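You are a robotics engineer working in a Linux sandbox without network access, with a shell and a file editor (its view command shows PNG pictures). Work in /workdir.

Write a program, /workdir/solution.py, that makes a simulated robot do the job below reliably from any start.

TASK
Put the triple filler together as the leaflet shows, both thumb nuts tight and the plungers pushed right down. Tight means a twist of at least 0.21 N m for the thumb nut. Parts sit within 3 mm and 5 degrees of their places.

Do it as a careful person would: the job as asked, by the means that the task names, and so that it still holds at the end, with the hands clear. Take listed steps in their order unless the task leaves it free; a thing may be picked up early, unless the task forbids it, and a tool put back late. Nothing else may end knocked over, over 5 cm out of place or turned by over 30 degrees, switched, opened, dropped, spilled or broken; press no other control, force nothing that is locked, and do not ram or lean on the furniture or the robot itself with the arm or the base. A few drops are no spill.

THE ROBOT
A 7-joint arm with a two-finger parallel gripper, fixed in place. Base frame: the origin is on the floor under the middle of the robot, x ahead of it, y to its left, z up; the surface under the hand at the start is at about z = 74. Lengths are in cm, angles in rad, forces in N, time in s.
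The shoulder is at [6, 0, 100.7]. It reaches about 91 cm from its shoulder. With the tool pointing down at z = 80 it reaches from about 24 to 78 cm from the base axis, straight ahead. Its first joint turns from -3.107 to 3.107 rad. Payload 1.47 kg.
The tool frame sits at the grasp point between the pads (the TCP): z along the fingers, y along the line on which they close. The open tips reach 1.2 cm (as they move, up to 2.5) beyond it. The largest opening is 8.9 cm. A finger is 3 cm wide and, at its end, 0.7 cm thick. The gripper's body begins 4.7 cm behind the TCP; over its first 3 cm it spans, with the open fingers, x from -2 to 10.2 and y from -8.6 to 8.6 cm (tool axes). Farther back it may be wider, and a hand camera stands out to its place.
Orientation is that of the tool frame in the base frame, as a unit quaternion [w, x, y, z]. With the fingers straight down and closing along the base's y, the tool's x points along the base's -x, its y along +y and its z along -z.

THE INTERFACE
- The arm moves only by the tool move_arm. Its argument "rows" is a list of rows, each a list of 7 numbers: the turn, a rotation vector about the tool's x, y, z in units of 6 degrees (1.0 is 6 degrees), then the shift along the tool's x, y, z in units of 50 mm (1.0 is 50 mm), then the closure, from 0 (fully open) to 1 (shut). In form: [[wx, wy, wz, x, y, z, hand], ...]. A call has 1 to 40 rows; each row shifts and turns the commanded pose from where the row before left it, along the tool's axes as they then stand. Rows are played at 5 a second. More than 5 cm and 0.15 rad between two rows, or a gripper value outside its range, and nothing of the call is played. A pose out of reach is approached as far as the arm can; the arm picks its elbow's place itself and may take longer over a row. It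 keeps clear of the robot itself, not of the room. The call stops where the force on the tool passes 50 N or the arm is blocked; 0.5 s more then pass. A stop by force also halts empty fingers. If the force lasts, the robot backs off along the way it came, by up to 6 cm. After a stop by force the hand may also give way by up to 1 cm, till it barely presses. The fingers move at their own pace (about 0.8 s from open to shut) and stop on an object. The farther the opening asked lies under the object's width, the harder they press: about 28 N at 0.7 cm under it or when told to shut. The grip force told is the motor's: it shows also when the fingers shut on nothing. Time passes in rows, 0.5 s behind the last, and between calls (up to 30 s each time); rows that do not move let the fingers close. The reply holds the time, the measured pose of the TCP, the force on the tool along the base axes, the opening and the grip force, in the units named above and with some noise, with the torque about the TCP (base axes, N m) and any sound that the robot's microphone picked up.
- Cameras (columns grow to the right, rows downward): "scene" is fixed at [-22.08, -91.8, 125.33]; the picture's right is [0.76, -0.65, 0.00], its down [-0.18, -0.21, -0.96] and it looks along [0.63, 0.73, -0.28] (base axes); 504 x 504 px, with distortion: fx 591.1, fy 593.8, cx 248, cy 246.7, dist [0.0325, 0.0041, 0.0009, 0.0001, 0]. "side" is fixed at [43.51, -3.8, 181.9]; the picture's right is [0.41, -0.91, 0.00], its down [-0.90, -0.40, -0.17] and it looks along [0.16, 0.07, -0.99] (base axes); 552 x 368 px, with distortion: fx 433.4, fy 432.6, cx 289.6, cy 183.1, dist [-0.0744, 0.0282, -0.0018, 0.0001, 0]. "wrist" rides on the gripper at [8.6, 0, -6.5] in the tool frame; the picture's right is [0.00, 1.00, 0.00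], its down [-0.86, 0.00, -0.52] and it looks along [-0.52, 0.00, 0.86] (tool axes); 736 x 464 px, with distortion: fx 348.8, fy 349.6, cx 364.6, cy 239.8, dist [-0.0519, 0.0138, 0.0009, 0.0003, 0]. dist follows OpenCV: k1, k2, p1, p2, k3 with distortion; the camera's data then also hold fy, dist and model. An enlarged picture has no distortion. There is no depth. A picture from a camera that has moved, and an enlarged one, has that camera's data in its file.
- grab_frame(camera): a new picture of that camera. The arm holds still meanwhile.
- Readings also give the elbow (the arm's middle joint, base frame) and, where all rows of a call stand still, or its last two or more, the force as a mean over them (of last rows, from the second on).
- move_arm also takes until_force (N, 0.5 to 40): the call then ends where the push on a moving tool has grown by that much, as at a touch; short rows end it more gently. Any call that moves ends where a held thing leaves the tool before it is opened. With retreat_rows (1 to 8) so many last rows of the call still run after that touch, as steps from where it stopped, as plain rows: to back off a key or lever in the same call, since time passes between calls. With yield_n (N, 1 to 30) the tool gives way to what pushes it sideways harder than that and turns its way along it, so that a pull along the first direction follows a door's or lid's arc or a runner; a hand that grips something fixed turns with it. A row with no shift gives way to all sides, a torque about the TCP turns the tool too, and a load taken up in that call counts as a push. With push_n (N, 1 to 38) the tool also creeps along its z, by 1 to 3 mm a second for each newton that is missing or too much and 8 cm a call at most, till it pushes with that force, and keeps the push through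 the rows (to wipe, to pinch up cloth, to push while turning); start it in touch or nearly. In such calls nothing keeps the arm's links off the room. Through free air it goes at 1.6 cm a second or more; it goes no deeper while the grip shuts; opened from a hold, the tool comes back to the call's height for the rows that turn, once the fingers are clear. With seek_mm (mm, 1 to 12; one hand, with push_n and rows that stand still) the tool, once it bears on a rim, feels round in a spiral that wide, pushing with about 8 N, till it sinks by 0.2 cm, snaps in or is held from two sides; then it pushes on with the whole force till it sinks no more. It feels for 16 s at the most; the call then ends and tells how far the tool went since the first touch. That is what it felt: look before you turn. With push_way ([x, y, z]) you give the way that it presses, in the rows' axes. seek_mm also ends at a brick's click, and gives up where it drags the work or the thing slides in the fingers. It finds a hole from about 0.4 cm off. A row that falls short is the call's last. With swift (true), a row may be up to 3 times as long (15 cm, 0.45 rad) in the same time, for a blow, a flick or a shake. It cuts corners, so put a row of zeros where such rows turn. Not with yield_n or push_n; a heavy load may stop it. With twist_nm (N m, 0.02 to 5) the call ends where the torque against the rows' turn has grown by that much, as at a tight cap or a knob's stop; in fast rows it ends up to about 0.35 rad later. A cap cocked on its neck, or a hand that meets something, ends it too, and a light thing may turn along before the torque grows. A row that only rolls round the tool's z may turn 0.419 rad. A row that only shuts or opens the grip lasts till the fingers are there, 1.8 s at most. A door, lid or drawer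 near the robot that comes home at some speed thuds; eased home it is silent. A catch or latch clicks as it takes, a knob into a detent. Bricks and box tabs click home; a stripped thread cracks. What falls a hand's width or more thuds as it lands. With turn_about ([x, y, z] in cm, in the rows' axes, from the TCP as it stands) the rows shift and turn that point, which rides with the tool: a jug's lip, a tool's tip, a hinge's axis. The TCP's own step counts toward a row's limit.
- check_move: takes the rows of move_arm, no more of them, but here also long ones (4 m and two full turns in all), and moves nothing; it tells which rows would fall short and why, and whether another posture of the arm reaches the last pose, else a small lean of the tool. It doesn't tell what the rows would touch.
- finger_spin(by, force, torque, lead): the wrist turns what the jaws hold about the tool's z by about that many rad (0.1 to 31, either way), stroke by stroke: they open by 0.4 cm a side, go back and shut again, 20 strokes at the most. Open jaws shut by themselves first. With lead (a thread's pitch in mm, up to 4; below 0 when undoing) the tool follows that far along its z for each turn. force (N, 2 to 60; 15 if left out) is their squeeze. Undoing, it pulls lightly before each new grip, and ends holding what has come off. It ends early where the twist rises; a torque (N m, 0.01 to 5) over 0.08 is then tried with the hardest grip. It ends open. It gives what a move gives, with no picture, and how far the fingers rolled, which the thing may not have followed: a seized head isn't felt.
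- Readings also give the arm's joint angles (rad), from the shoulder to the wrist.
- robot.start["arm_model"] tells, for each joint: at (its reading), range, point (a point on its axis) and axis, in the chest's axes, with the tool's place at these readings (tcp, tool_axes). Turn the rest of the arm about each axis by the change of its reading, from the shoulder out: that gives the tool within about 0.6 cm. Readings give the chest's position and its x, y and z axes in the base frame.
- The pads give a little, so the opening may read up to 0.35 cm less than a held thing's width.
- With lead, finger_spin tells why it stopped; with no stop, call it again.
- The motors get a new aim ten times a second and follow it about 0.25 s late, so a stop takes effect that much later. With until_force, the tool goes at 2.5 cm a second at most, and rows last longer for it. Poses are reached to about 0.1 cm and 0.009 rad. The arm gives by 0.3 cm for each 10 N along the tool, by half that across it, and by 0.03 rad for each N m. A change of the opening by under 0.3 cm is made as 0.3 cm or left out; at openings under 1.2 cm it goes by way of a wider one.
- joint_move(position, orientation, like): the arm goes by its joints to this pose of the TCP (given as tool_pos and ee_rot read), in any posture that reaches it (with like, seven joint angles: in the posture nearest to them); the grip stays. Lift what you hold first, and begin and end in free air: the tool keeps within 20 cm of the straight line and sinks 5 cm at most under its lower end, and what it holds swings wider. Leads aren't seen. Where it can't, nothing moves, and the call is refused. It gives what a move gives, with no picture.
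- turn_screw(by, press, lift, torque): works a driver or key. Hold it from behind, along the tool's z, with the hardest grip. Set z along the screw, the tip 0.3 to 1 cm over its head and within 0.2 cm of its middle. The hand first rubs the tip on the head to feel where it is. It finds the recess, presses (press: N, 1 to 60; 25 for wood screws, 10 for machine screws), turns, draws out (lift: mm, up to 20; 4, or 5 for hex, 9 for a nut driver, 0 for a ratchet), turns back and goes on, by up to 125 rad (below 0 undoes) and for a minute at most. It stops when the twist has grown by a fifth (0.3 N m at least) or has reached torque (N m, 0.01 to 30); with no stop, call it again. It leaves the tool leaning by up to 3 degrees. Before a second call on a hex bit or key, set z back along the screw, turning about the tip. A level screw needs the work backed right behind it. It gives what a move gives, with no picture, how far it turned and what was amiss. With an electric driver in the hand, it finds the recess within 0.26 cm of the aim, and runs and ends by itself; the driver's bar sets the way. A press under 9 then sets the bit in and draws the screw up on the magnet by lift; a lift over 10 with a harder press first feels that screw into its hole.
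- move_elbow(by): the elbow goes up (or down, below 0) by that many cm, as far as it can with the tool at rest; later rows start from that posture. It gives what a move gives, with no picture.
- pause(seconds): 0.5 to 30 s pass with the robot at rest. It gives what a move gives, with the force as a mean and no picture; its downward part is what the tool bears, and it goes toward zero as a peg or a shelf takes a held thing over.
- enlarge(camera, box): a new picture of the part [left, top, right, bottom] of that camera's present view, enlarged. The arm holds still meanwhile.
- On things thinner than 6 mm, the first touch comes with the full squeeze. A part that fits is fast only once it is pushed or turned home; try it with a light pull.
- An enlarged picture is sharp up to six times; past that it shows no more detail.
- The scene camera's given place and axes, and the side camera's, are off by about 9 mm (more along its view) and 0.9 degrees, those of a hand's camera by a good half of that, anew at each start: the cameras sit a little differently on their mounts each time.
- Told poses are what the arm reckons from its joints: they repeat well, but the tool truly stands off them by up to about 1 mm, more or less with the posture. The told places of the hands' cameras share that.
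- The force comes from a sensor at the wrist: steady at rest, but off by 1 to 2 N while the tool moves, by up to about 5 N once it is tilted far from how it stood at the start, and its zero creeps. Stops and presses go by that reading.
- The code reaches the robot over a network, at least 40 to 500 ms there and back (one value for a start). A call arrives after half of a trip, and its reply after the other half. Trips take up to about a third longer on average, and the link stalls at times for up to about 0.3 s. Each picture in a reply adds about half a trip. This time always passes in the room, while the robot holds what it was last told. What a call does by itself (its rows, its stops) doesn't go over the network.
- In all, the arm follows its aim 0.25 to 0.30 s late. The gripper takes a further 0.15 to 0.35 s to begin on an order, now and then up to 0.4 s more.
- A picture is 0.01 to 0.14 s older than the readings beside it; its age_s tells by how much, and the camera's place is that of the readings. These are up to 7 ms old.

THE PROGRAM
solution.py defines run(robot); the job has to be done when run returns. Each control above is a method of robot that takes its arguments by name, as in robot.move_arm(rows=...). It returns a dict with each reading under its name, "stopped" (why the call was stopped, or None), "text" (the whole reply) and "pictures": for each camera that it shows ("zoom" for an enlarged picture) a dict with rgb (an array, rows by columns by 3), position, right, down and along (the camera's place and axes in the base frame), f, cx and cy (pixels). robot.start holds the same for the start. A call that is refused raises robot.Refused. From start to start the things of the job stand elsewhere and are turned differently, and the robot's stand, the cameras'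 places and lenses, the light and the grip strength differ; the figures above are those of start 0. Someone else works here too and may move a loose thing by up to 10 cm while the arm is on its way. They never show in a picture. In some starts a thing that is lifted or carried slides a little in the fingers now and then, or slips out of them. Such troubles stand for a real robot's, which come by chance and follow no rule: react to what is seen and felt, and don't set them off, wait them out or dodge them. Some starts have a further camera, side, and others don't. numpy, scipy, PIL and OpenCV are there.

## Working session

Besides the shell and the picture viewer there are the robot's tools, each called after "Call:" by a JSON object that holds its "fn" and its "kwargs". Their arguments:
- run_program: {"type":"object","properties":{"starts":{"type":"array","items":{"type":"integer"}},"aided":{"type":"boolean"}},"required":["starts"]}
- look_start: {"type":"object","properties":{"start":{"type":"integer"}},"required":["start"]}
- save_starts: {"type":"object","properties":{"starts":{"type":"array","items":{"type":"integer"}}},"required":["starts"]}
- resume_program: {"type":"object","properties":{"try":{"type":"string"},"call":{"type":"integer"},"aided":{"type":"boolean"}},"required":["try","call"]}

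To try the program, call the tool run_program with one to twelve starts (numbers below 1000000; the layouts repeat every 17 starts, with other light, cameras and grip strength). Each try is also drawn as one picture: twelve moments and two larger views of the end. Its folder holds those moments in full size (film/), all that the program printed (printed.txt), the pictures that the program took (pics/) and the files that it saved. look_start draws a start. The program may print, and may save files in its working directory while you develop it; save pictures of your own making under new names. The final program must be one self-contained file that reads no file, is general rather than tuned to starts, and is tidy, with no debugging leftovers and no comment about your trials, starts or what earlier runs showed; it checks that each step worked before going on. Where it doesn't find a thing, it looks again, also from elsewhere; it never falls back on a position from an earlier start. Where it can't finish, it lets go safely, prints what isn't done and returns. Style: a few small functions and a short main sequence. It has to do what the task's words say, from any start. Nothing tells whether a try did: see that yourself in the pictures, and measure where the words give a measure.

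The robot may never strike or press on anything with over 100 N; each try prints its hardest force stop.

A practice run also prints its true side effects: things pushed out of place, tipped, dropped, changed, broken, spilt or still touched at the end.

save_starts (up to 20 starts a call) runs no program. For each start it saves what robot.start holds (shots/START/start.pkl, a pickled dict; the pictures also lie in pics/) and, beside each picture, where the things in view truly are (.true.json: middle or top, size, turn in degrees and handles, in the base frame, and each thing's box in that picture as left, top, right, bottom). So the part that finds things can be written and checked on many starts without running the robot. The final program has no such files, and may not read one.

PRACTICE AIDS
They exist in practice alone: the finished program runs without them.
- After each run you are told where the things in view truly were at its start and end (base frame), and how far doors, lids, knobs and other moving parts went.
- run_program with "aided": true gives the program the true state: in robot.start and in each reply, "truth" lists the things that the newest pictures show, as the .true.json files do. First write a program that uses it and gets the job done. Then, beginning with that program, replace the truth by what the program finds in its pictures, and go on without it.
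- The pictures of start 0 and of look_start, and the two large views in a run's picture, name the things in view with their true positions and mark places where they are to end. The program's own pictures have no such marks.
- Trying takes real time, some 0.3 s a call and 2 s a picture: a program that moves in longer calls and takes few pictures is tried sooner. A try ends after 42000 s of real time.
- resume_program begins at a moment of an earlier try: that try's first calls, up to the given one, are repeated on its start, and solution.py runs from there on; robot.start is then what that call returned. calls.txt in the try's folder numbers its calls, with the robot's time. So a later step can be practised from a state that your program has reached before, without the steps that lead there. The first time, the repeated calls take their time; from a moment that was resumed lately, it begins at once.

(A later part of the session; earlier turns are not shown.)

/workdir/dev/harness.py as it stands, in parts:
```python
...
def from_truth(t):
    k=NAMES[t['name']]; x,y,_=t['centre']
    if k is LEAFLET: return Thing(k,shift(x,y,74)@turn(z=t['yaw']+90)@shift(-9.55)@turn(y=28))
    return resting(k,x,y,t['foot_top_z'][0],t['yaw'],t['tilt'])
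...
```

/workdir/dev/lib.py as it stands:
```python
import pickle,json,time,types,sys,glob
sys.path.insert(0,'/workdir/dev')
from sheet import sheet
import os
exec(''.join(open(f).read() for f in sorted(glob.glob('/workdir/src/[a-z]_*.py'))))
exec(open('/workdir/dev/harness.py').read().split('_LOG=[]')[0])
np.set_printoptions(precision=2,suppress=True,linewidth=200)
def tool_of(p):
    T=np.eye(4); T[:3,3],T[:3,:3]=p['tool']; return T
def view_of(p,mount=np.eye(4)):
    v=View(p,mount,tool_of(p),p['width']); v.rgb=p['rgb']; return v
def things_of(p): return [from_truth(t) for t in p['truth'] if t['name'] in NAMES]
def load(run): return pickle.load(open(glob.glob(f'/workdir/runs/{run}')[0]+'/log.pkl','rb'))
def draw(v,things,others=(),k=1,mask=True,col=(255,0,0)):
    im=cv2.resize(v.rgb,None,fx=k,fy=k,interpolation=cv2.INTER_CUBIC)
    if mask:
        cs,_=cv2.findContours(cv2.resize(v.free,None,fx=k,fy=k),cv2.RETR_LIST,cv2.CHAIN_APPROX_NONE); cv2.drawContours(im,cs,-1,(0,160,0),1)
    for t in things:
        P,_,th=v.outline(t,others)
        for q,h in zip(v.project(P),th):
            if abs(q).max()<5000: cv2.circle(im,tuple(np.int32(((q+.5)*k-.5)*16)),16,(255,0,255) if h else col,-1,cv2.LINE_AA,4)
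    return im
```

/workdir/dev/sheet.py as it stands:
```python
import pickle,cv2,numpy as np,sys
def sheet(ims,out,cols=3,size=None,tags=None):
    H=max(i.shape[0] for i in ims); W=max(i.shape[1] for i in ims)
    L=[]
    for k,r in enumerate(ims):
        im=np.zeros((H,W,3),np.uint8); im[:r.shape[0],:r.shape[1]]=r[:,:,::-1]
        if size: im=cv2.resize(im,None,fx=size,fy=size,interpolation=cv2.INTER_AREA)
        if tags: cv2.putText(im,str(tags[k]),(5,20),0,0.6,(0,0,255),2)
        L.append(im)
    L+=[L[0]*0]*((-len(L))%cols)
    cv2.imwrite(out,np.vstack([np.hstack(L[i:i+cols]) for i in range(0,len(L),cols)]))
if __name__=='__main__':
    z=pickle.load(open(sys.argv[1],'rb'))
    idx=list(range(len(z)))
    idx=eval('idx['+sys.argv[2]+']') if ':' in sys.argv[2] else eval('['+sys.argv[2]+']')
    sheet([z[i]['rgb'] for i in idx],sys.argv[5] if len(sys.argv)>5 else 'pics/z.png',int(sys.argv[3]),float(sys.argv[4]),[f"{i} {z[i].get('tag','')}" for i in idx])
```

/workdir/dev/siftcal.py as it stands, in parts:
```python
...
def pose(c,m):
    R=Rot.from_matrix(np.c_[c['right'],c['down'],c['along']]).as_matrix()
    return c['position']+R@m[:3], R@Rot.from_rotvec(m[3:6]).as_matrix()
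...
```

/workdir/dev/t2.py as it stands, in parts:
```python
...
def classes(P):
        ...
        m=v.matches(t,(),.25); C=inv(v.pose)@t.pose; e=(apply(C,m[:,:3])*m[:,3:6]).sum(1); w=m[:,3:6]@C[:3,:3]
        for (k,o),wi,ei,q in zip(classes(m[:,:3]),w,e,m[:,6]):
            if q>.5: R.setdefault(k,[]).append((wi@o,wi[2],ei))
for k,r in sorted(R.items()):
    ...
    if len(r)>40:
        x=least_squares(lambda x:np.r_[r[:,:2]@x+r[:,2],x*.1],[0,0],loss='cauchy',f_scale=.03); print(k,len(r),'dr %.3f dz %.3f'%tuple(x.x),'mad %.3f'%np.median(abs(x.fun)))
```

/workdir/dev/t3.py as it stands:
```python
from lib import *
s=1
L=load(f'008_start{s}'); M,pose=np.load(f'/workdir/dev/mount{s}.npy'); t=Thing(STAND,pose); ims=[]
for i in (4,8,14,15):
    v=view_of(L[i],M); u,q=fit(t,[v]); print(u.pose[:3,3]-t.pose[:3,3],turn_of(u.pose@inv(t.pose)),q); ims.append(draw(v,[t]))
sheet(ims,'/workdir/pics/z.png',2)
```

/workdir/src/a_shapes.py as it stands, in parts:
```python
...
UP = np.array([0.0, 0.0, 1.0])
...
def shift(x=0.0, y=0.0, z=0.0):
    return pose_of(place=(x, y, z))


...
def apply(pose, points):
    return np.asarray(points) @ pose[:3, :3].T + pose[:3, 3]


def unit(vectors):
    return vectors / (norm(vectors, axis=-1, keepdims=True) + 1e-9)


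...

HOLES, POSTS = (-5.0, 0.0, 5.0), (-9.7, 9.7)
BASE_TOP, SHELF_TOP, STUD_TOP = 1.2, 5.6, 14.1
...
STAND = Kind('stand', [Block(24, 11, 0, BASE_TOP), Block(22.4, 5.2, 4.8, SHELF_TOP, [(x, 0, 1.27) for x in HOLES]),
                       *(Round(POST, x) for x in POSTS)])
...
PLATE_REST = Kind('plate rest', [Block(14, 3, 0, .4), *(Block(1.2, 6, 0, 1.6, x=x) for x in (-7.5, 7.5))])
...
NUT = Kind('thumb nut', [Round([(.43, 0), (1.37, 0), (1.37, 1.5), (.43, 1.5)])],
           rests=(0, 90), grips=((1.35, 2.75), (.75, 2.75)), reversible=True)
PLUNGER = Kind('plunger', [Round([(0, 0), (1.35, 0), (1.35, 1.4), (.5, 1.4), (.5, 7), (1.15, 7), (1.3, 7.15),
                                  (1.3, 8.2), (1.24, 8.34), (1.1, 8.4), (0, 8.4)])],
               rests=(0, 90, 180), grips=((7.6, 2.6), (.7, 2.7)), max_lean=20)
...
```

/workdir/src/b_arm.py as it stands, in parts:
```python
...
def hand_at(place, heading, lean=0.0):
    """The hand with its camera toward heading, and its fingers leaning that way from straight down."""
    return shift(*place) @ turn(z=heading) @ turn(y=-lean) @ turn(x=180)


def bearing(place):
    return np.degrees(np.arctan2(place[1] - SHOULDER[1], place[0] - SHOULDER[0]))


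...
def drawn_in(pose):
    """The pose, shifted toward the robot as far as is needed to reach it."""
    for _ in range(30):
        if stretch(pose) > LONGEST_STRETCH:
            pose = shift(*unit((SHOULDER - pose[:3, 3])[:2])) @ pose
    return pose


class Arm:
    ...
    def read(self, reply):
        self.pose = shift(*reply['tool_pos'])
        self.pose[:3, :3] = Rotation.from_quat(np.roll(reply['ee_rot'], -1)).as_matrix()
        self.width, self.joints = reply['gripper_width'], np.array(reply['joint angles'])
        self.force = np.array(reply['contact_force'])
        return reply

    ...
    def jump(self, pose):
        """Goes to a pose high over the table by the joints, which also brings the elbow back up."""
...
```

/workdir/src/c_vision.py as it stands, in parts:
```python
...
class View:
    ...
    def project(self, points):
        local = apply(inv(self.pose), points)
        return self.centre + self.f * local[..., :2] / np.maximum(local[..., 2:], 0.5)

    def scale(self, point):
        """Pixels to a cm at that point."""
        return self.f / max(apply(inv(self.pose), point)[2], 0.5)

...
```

View /workdir/pics/z.png

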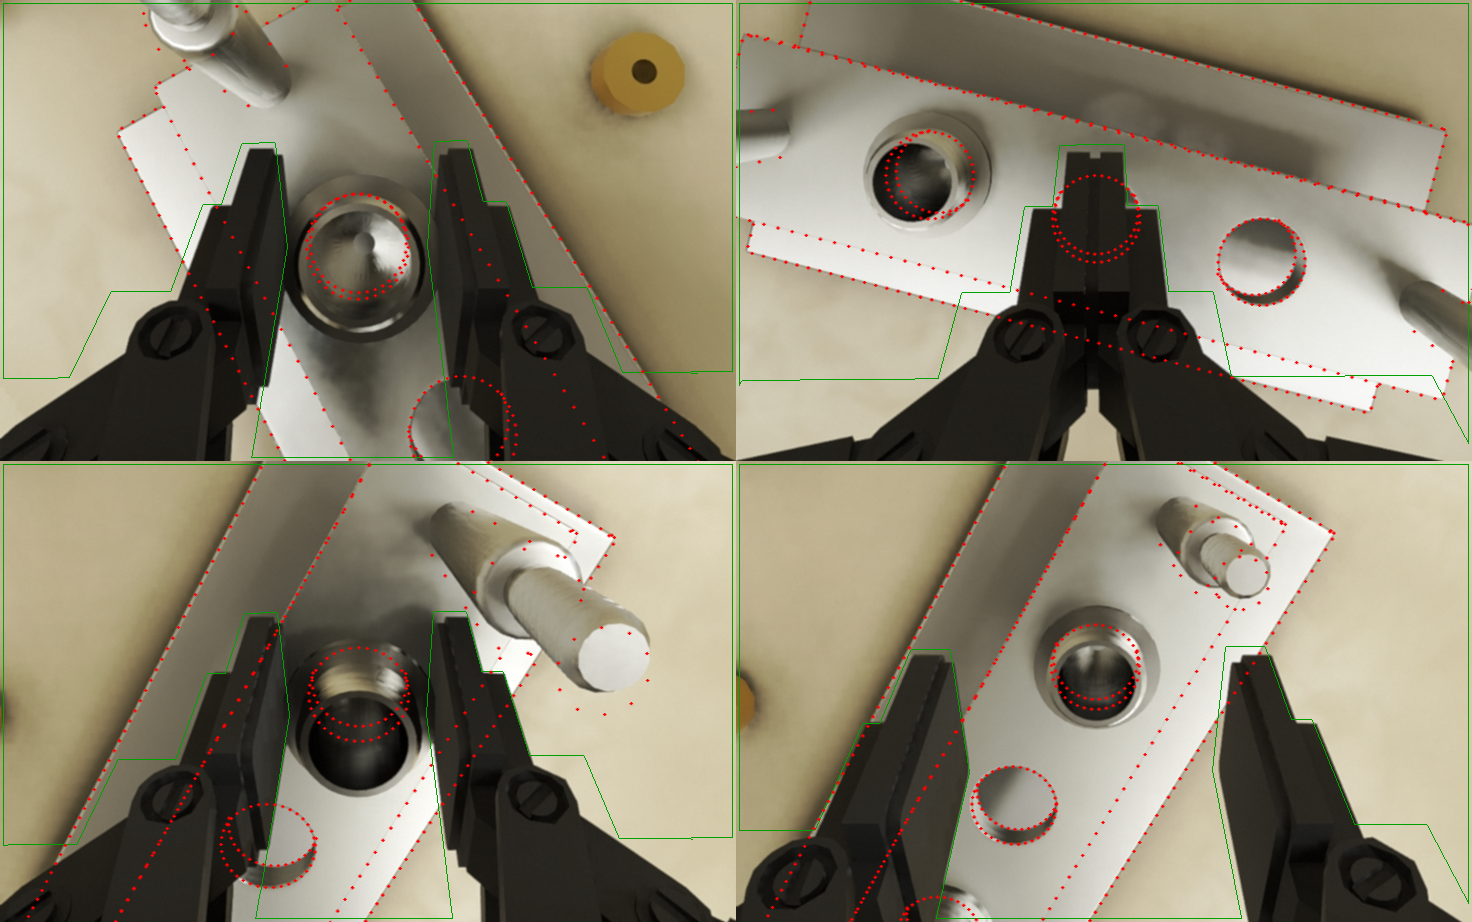

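```bash
cd /workdir && sed -i 's/(-9.7, 9.7)/(-9.9, 9.9)/' src/a_shapes.py && python3 - <<'EOF'
s=open('/workdir/dev/t2.py').read()
s=s.replace("for (k,o),wi,ei,q in zip(classes(m[:,:3]),w,e,m[:,6]):","for (k,o),wi,ei,q,x in zip(classes(m[:,:3]),w,e,m[:,6],m[:,0]):")
s=s.replace("append((wi@o,wi[2],ei))","append((wi@o,wi[2]*(k[1]!='flank'),wi[0]*np.sign(x)*(abs(x)>2)*('round' in k[0]),ei))")
s=s.replace("r[:,:2]@x+r[:,2],x*.1],[0,0]","r[:,:3]@x+r[:,3],x*.1],[0,0,0]").replace("'dr %.3f dz %.3f'","'dr %.3f dz %.3f dx %.3f'")
open('/workdir/dev/t2.py','w').write(s)
EOF
python3 dev/t2.py >/dev/null; python3 dev/t2.py; python3 dev/t3.py
```

```text
0 [ 0.15 -0.85 -1.17] [-0.39 -0.3   0.04] [0.06 0.02 0.  ] -0.83 [0.7  0.71 0.67 0.66]
1 [ 0.36  0.31 -1.13] [ 0.33 -0.22  0.46] [ 0.   -0.04  0.  ] -0.33 [0.61 0.61 0.61 0.59]
3 [-0.07 -0.08 -0.68] [-0.2  -0.12 -0.81] [0.1 0.  0. ] 0.04 [0.73 0.72 0.69 0.72]
4 [-0.21  0.34 -0.44] [ 0.48 -0.03  0.15] [-0.04 -0.02  0.  ] 0.3 [0.64 0.61 0.61 0.65]
5 [-0.01  0.14 -0.28] [-0.43 -0.1   0.86] [-0.01  0.05  0.  ] -0.94 [0.38 0.67 0.63 0.54]
7 [ 0.01 -0.16 -1.09] [0.3  0.23 0.33] [-0.01  0.02  0.  ] 0.29 [0.64 0.57 0.64 0.65]
8 [ 0.56 -0.08 -1.11] [-0.17 -0.79 -0.15] [-0.01 -0.01  0.  ] -0.06 [0.7  0.68 0.7  0.7 ]
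('end', 'z1.20') 527 dr -0.034 dz 0.045 dx 0.000 mad 0.023
('end', 'z4.80') 56 dr 0.039 dz -0.022 dx 0.000 mad 0.009
('end', 'z5.60') 407 dr 0.019 dz -0.010 dx 0.000 mad 0.019
('long', 'z0.00') 658 dr -0.008 dz 0.043 dx 0.000 mad 0.028
('long', 'z1.20') 2631 dr -0.005 dz -0.037 dx 0.000 mad 0.028
('long', 'z4.80') 904 dr 0.008 dz 0.028 dx 0.000 mad 0.023
('long', 'z5.00') 50 dr 0.047 dz 0.065 dx 0.000 mad 0.027
('long', 'z5.40') 42 dr 0.018 dz 0.051 dx 0.000 mad 0.026
('long', 'z5.60') 2305 dr -0.005 dz 0.003 dx 0.000 mad 0.017
('round r0.40', 'flank') 162 dr -0.016 dz 0.000 dx -0.024 mad 0.026
('round r0.40', 'z14.10') 206 dr -0.050 dz 0.055 dx -0.021 mad 0.040
('round r0.70', 'flank') 649 dr -0.008 dz 0.000 dx -0.046 mad 0.017
('round r0.70', 'z11.80') 281 dr -0.024 dz -0.013 dx -0.038 mad 0.029
('round r0.80', 'z1.20') 61 dr 0.042 dz 0.114 dx -0.047 mad 0.016
('round r1.27', 'z4.80') 1618 dr -0.008 dz 0.048 dx 0.029 mad 0.021
('round r1.27', 'z5.60') 2979 dr 0.013 dz -0.017 dx 0.026 mad 0.025
[ 0.02 -0.04  0.  ] [0.   0.   0.04] 0.5719518652950745
[ 0.03 -0.03  0.  ] [ 0.    0.   -0.01] 0.6350333243819776
[ 0.05 -0.02  0.  ] [0.   0.   0.01] 0.5286616127848538
[ 0.02 -0.    0.  ] [0.   0.   0.05] 0.5696057363569142
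```

View /workdir/pics/z.png

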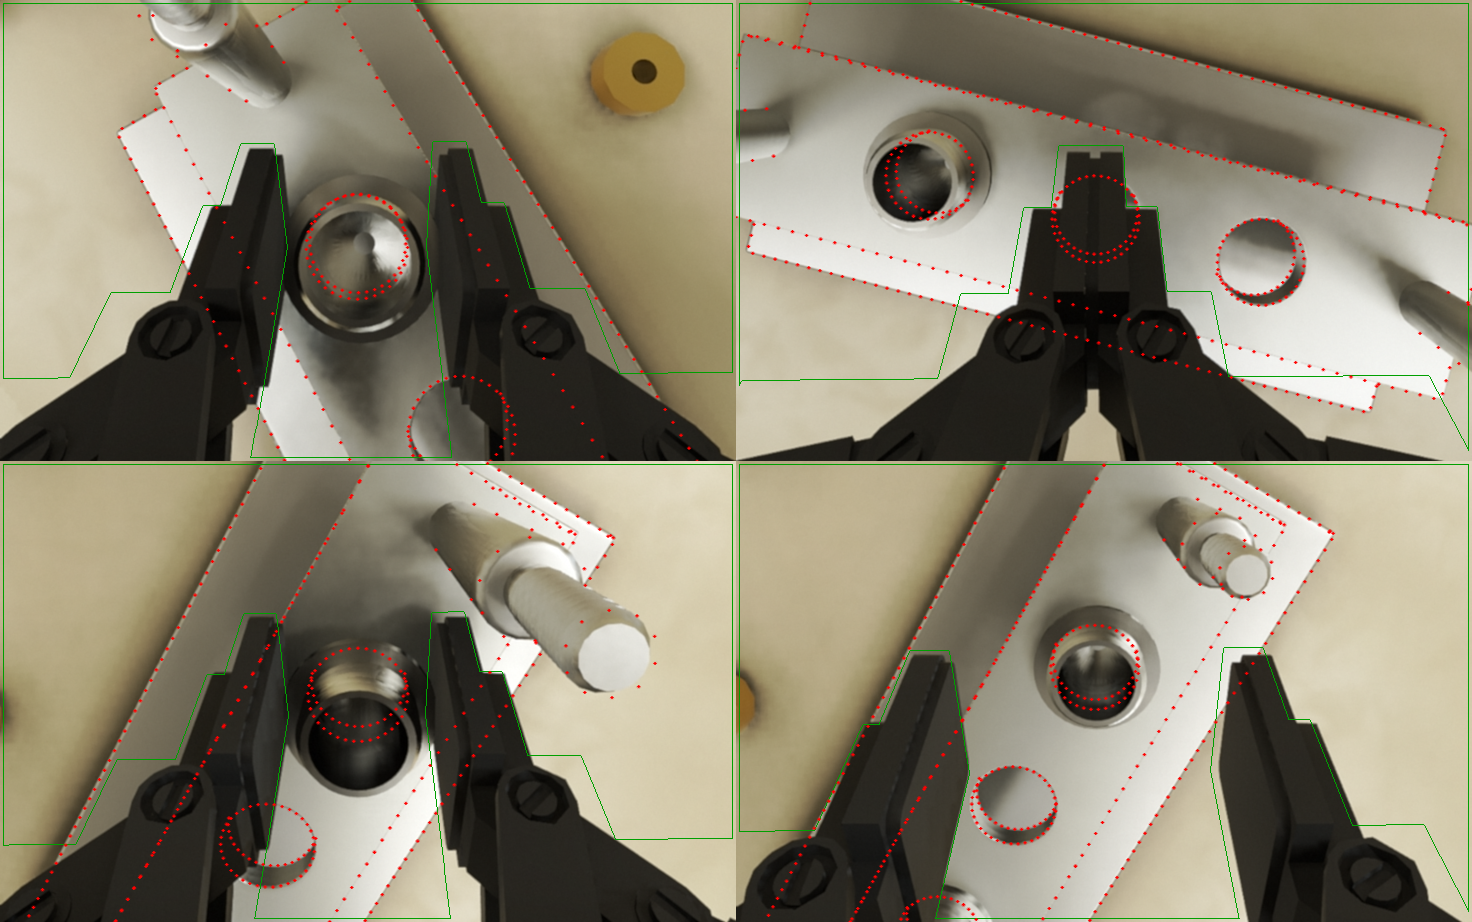

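```bash
cd /workdir && sed -i 's/(-9.9, 9.9)/(-9.85, 9.85)/; s/^POST = .*/POST = [(0, 1.2), (.85, 1.2), (.85, 5), (.7, 5), (.7, 11.8), (.4, 11.8), (.4, 13.6), (.34, STUD_TOP), (0, STUD_TOP)]/' src/a_shapes.py && python3 dev/t2.py >/dev/null; cat > dev/t4.py <<'EOF'
# fits of parts in the close-ups of an aided run
from lib import *
s=1
L=load(f'008_start{s}'); M,pose=np.load(f'/workdir/dev/mount{s}.npy'); ims=[]; tags=[]
for i in eval(sys.argv[1]):
    p=L[i]; v=view_of(p,M); T=things_of(p)
    for t in T:
        if t.kind is STAND: t.pose=pose
    ray=v.pose[:3,:3]@unit(np.r_[(np.array(v.rgb.shape[1::-1])/2-v.centre)/v.f,1])
    c=[t for t in T if t.kind.grips]; t=min(c,key=lambda t:norm(np.cross(t.middle-v.pose[:3,3],ray)))
    u,q=fit(t,[v],T); w,q2=fit(u,[v],[o for o in T if o is not t],freedom=LOOSE)
    print(i,t.kind.name,'level',u.middle-t.middle,'%.2f'%q,'loose',w.middle-t.middle,'lean %.1f'%w.lean,'%.2f'%q2,'in tool',apply(inv(tool_of(p)),u.middle),apply(inv(tool_of(p)),w.middle))
    im=draw(v,[u],[o for o in T if o is not t],k=1); c=np.int32(v.project(u.middle)); h=int(min(230,v.scale(u.middle)*t.kind.radius*1.2))
    im=cv2.getRectSubPix(im,(2*h,2*h),tuple(map(float,c))); ims.append(cv2.resize(im,(400,400),interpolation=cv2.INTER_CUBIC)); tags.append(i)
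sheet(ims,'/workdir/pics/z.png',4,None,tags)
EOF
python3 dev/t4.py "[1,2,11,12,15,16,17,18,20,36,37,38,50,51,52,54]"
```

```text
1 nozzle level [-0.01 -0.11  0.  ] 0.80 loose [ 0.   -0.1   0.14] lean 0.2 0.81 in tool [-3.78  0.12  5.05] [-3.68  0.12  4.95]
2 nozzle level [ 0.06 -0.05  0.  ] 0.75 loose [ 0.07 -0.07  0.12] lean 0.5 0.81 in tool [-1.21  0.06  1.88] [-1.13  0.08  1.78]
11 nozzle level [ 0.05 -0.03  0.  ] 0.66 loose [ 0.04 -0.02  0.06] lean 1.1 0.67 in tool [-2.26  0.1   5.79] [-2.24  0.09  5.73]
12 nozzle level [ 0.06 -0.    0.  ] 0.75 loose [0.06 0.   0.06] lean 1.1 0.77 in tool [-0.88  0.05  2.17] [-0.86  0.04  2.12]
15 nozzle level [-0.09 -0.07  0.  ] 0.72 loose [-0.09 -0.09  0.07] lean 0.2 0.73 in tool [-2.96  0.09  7.89] [-2.91  0.09  7.83]
16 barrel level [-0.01 -0.07  0.  ] 0.46 loose [-0.   -0.07  0.02] lean 0.1 0.46 in tool [-0.08  0.04  6.81] [-0.07  0.04  6.79]
17 barrel level [ 0.01 -0.02  0.  ] 0.45 loose [ 0.01 -0.02  0.  ] lean 0.1 0.45 in tool [0.01 0.07 1.9 ] [0.01 0.07 1.9 ]
18 barrel level [ 0.04 -0.04  0.  ] 0.42 loose [0.1  0.02 0.09] lean 0.4 0.45 in tool [-0.04  0.13  1.91] [0.04 0.13 1.82]
20 barrel level [ 0.06 -0.    0.  ] 0.54 loose [0.07 0.01 0.03] lean 0.1 0.54 in tool [-0.01  0.08  6.9 ] [0.01 0.09 6.87]
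36 thumb nut level [ 0.   -0.02  0.  ] 0.67 loose [-0.1  -0.02 -0.11] lean 3.0 0.70 in tool [0.07 0.06 5.57] [-0.03  0.06  5.68]
37 thumb nut level [ 0.11 -0.06  0.  ] 0.59 loose [-0.68  0.02 -0.7 ] lean 7.4 0.66 in tool [0.17 0.1  1.9 ] [-0.62  0.08  2.61]
38 thumb nut level [ 0.04 -0.05  0.  ] 0.60 loose [-0.66 -0.24 -0.65] lean 5.8 0.65 in tool [0.05 0.11 2.  ] [-0.68  0.09  2.65]
50 plunger level [ 0.11 -0.07  0.  ] 0.65 loose [-0.07 -0.13 -0.17] lean 1.2 0.70 in tool [0.03 0.05 8.4 ] [-0.15  0.04  8.57]
51 plunger level [-0.03 -0.12  0.  ] 0.59 loose [-0.02 -0.11 -0.05] lean 0.8 0.75 in tool [-0.02  0.13  4.94] [-0.01  0.12  4.99]
52 plunger level [-0.03 -0.1   0.  ] 0.50 loose [ 0.02 -0.05 -0.01] lean 1.6 0.72 in tool [-0.15  0.08  4.97] [-0.08  0.09  4.98]
54 plunger level [0.13 0.02 0.  ] 0.70 loose [ 0.07 -0.04 -0.01] lean 1.4 0.71 in tool [0.06 0.17 9.91] [-0.03  0.17  9.92]
```

View /workdir/pics/z.png

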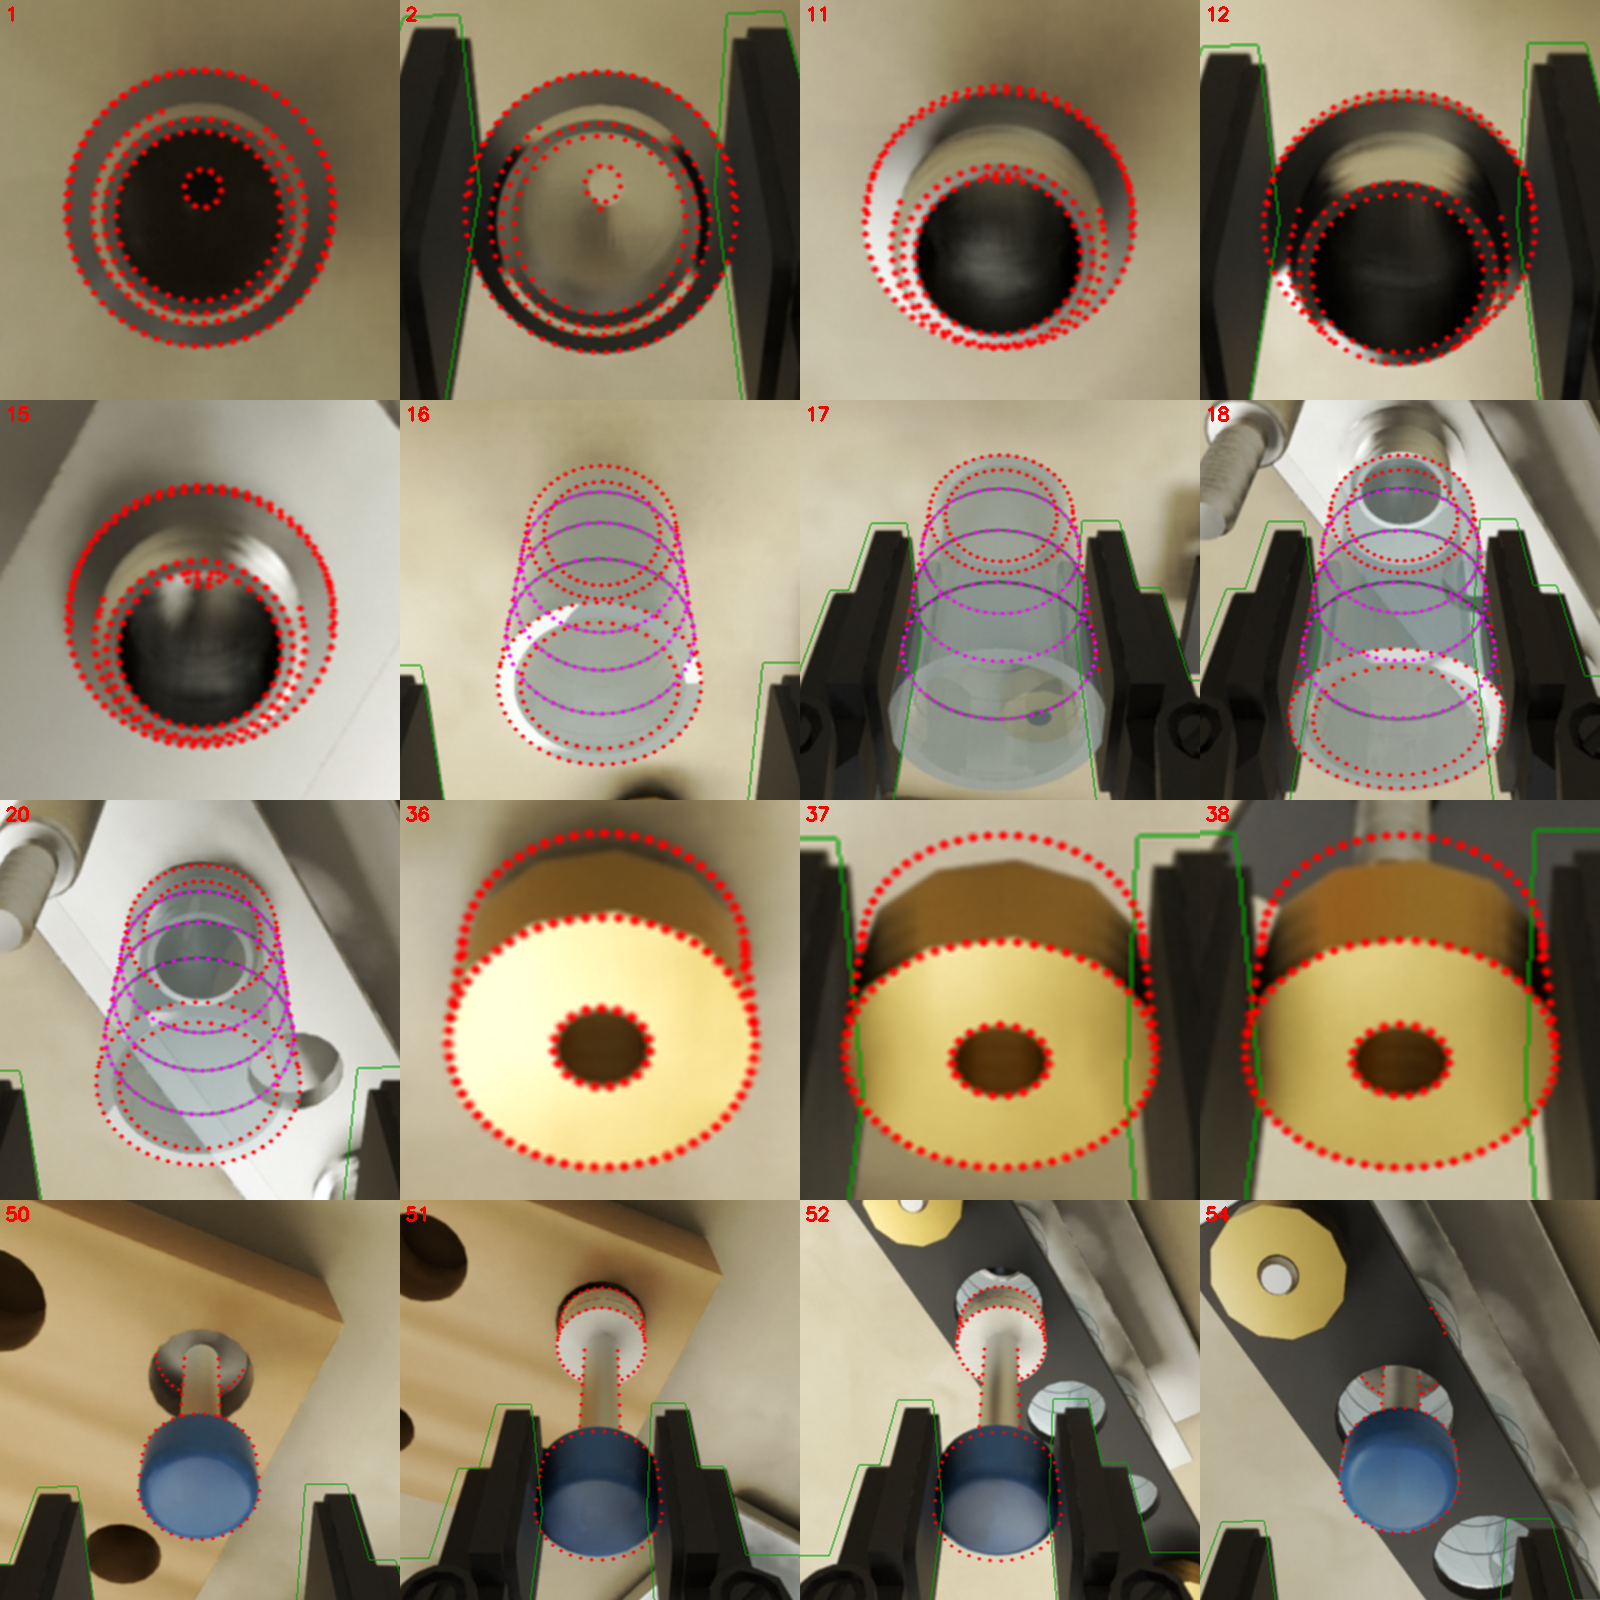

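```bash
cd /workdir && cat > dev/aided2.py <<'EOF'

CAM=np.array([8.6,0,-6.5]); LOOK=np.array([-.5165,0,.8563])
def wz(arm,p,half):
    d=apply(inv(arm.pose),p)-CAM; z=d@LOOK
    u=364.6+349*d[1]/z; v=239.8+349*(d@[-.8563,0,-.5165])/z; h=half*349/z
    box=[max(0,u-h),max(0,v-h),min(736,u+h),min(464,v+h)]
    if box[2]-box[0]>10 and box[3]-box[1]>10: return arm.robot.enlarge(camera='wrist',box=list(map(float,box)))
def run(robot):
    arm=Arm(robot); T={}
    for e in ([52,26,120],[56,0,120],[52,-26,120]):
        arm.jump(hand_at(e,0,38)@shift(*-CAM)); arm.read(robot.pause(seconds=.5))
        for t in robot.enlarge(camera='wrist',box=[0,0,736,464])['truth']:
            T[(t['name'],tuple(t['centre']))]=from_truth(t)
    T=list(T.values()); stand=[t for t in T if t.kind is STAND][0]; S=stand.pose[:3,3]
    for tw in (-100,0,100):
        arm.jump(drawn_in(hand_at(S+23*UP,bearing(S)+tw))); arm.read(robot.pause(seconds=.5)); wz(arm,S+5*UP,12)
    arm.jump(hand_at((45,0,104),0,0))
    if robot.start['time']==0 and 'SIDE' in globals():
        c=robot.start['pictures']['scene']
        for t in T:
            if t.kind in (NUT,PLUNGER,PLATE_REST):
                d=t.middle-c['position']; z=d@c['along']; u,v=c['cx']+c['f']*(d@c['right'])/z, c['cy']+c['f']*(d@c['down'])/z
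                robot.enlarge(camera='scene',box=[float(np.clip(x,0,500)) for x in (u-40,v-40,u+40,v+40)])
EOF
python3 - <<'EOF'
import pickle
L=pickle.load(open('/workdir/runs/003_start6/log.pkl','rb')); print([(i,p['tag']) for i,p in enumerate(L)])
EOF
cat src/a_shapes.py src/b_arm.py src/d_plan.py dev/aided2.py dev/harness.py > solution.py
```

```text
[(0, 'grip8.9'), (1, 'w8.9'), (2, 'grip6'), (3, 'w6'), (4, 'grip4.5'), (5, 'w4.5'), (6, 'grip3'), (7, 'w3'), (8, 'grip0'), (9, 'w0'), (10, 'gripside'), (11, 'stand'), (12, 'standz'), (13, 'stand'), (14, 'standz'), (15, 'stand'), (16, 'standz'), (17, 'stand'), (18, 'standz'), (19, 'noz'), (20, 'nozz'), (21, 'noz'), (22, 'nozz'), (23, 'nozi'), (24, 'noziz'), (25, 'nozi'), (26, 'noziz'), (27, 'plu'), (28, 'pluz'), (29, 'plu'), (30, 'pluz'), (31, 'nut'), (32, 'nutz'), (33, 'nut'), (34, 'nutz'), (35, 'bar'), (36, 'barz'), (37, 'bar'), (38, 'barz'), (39, 'plate'), (40, 'platez'), (41, 'plate'), (42, 'platez')]
```

```bash
cd /workdir && python3 dev/sheet.py runs/003_start6/log.pkl 20,22,28,30,32,34,38,40,42 3 0.7; echo "SIDE=1" >> solution.py
```

```text
(no output)
```

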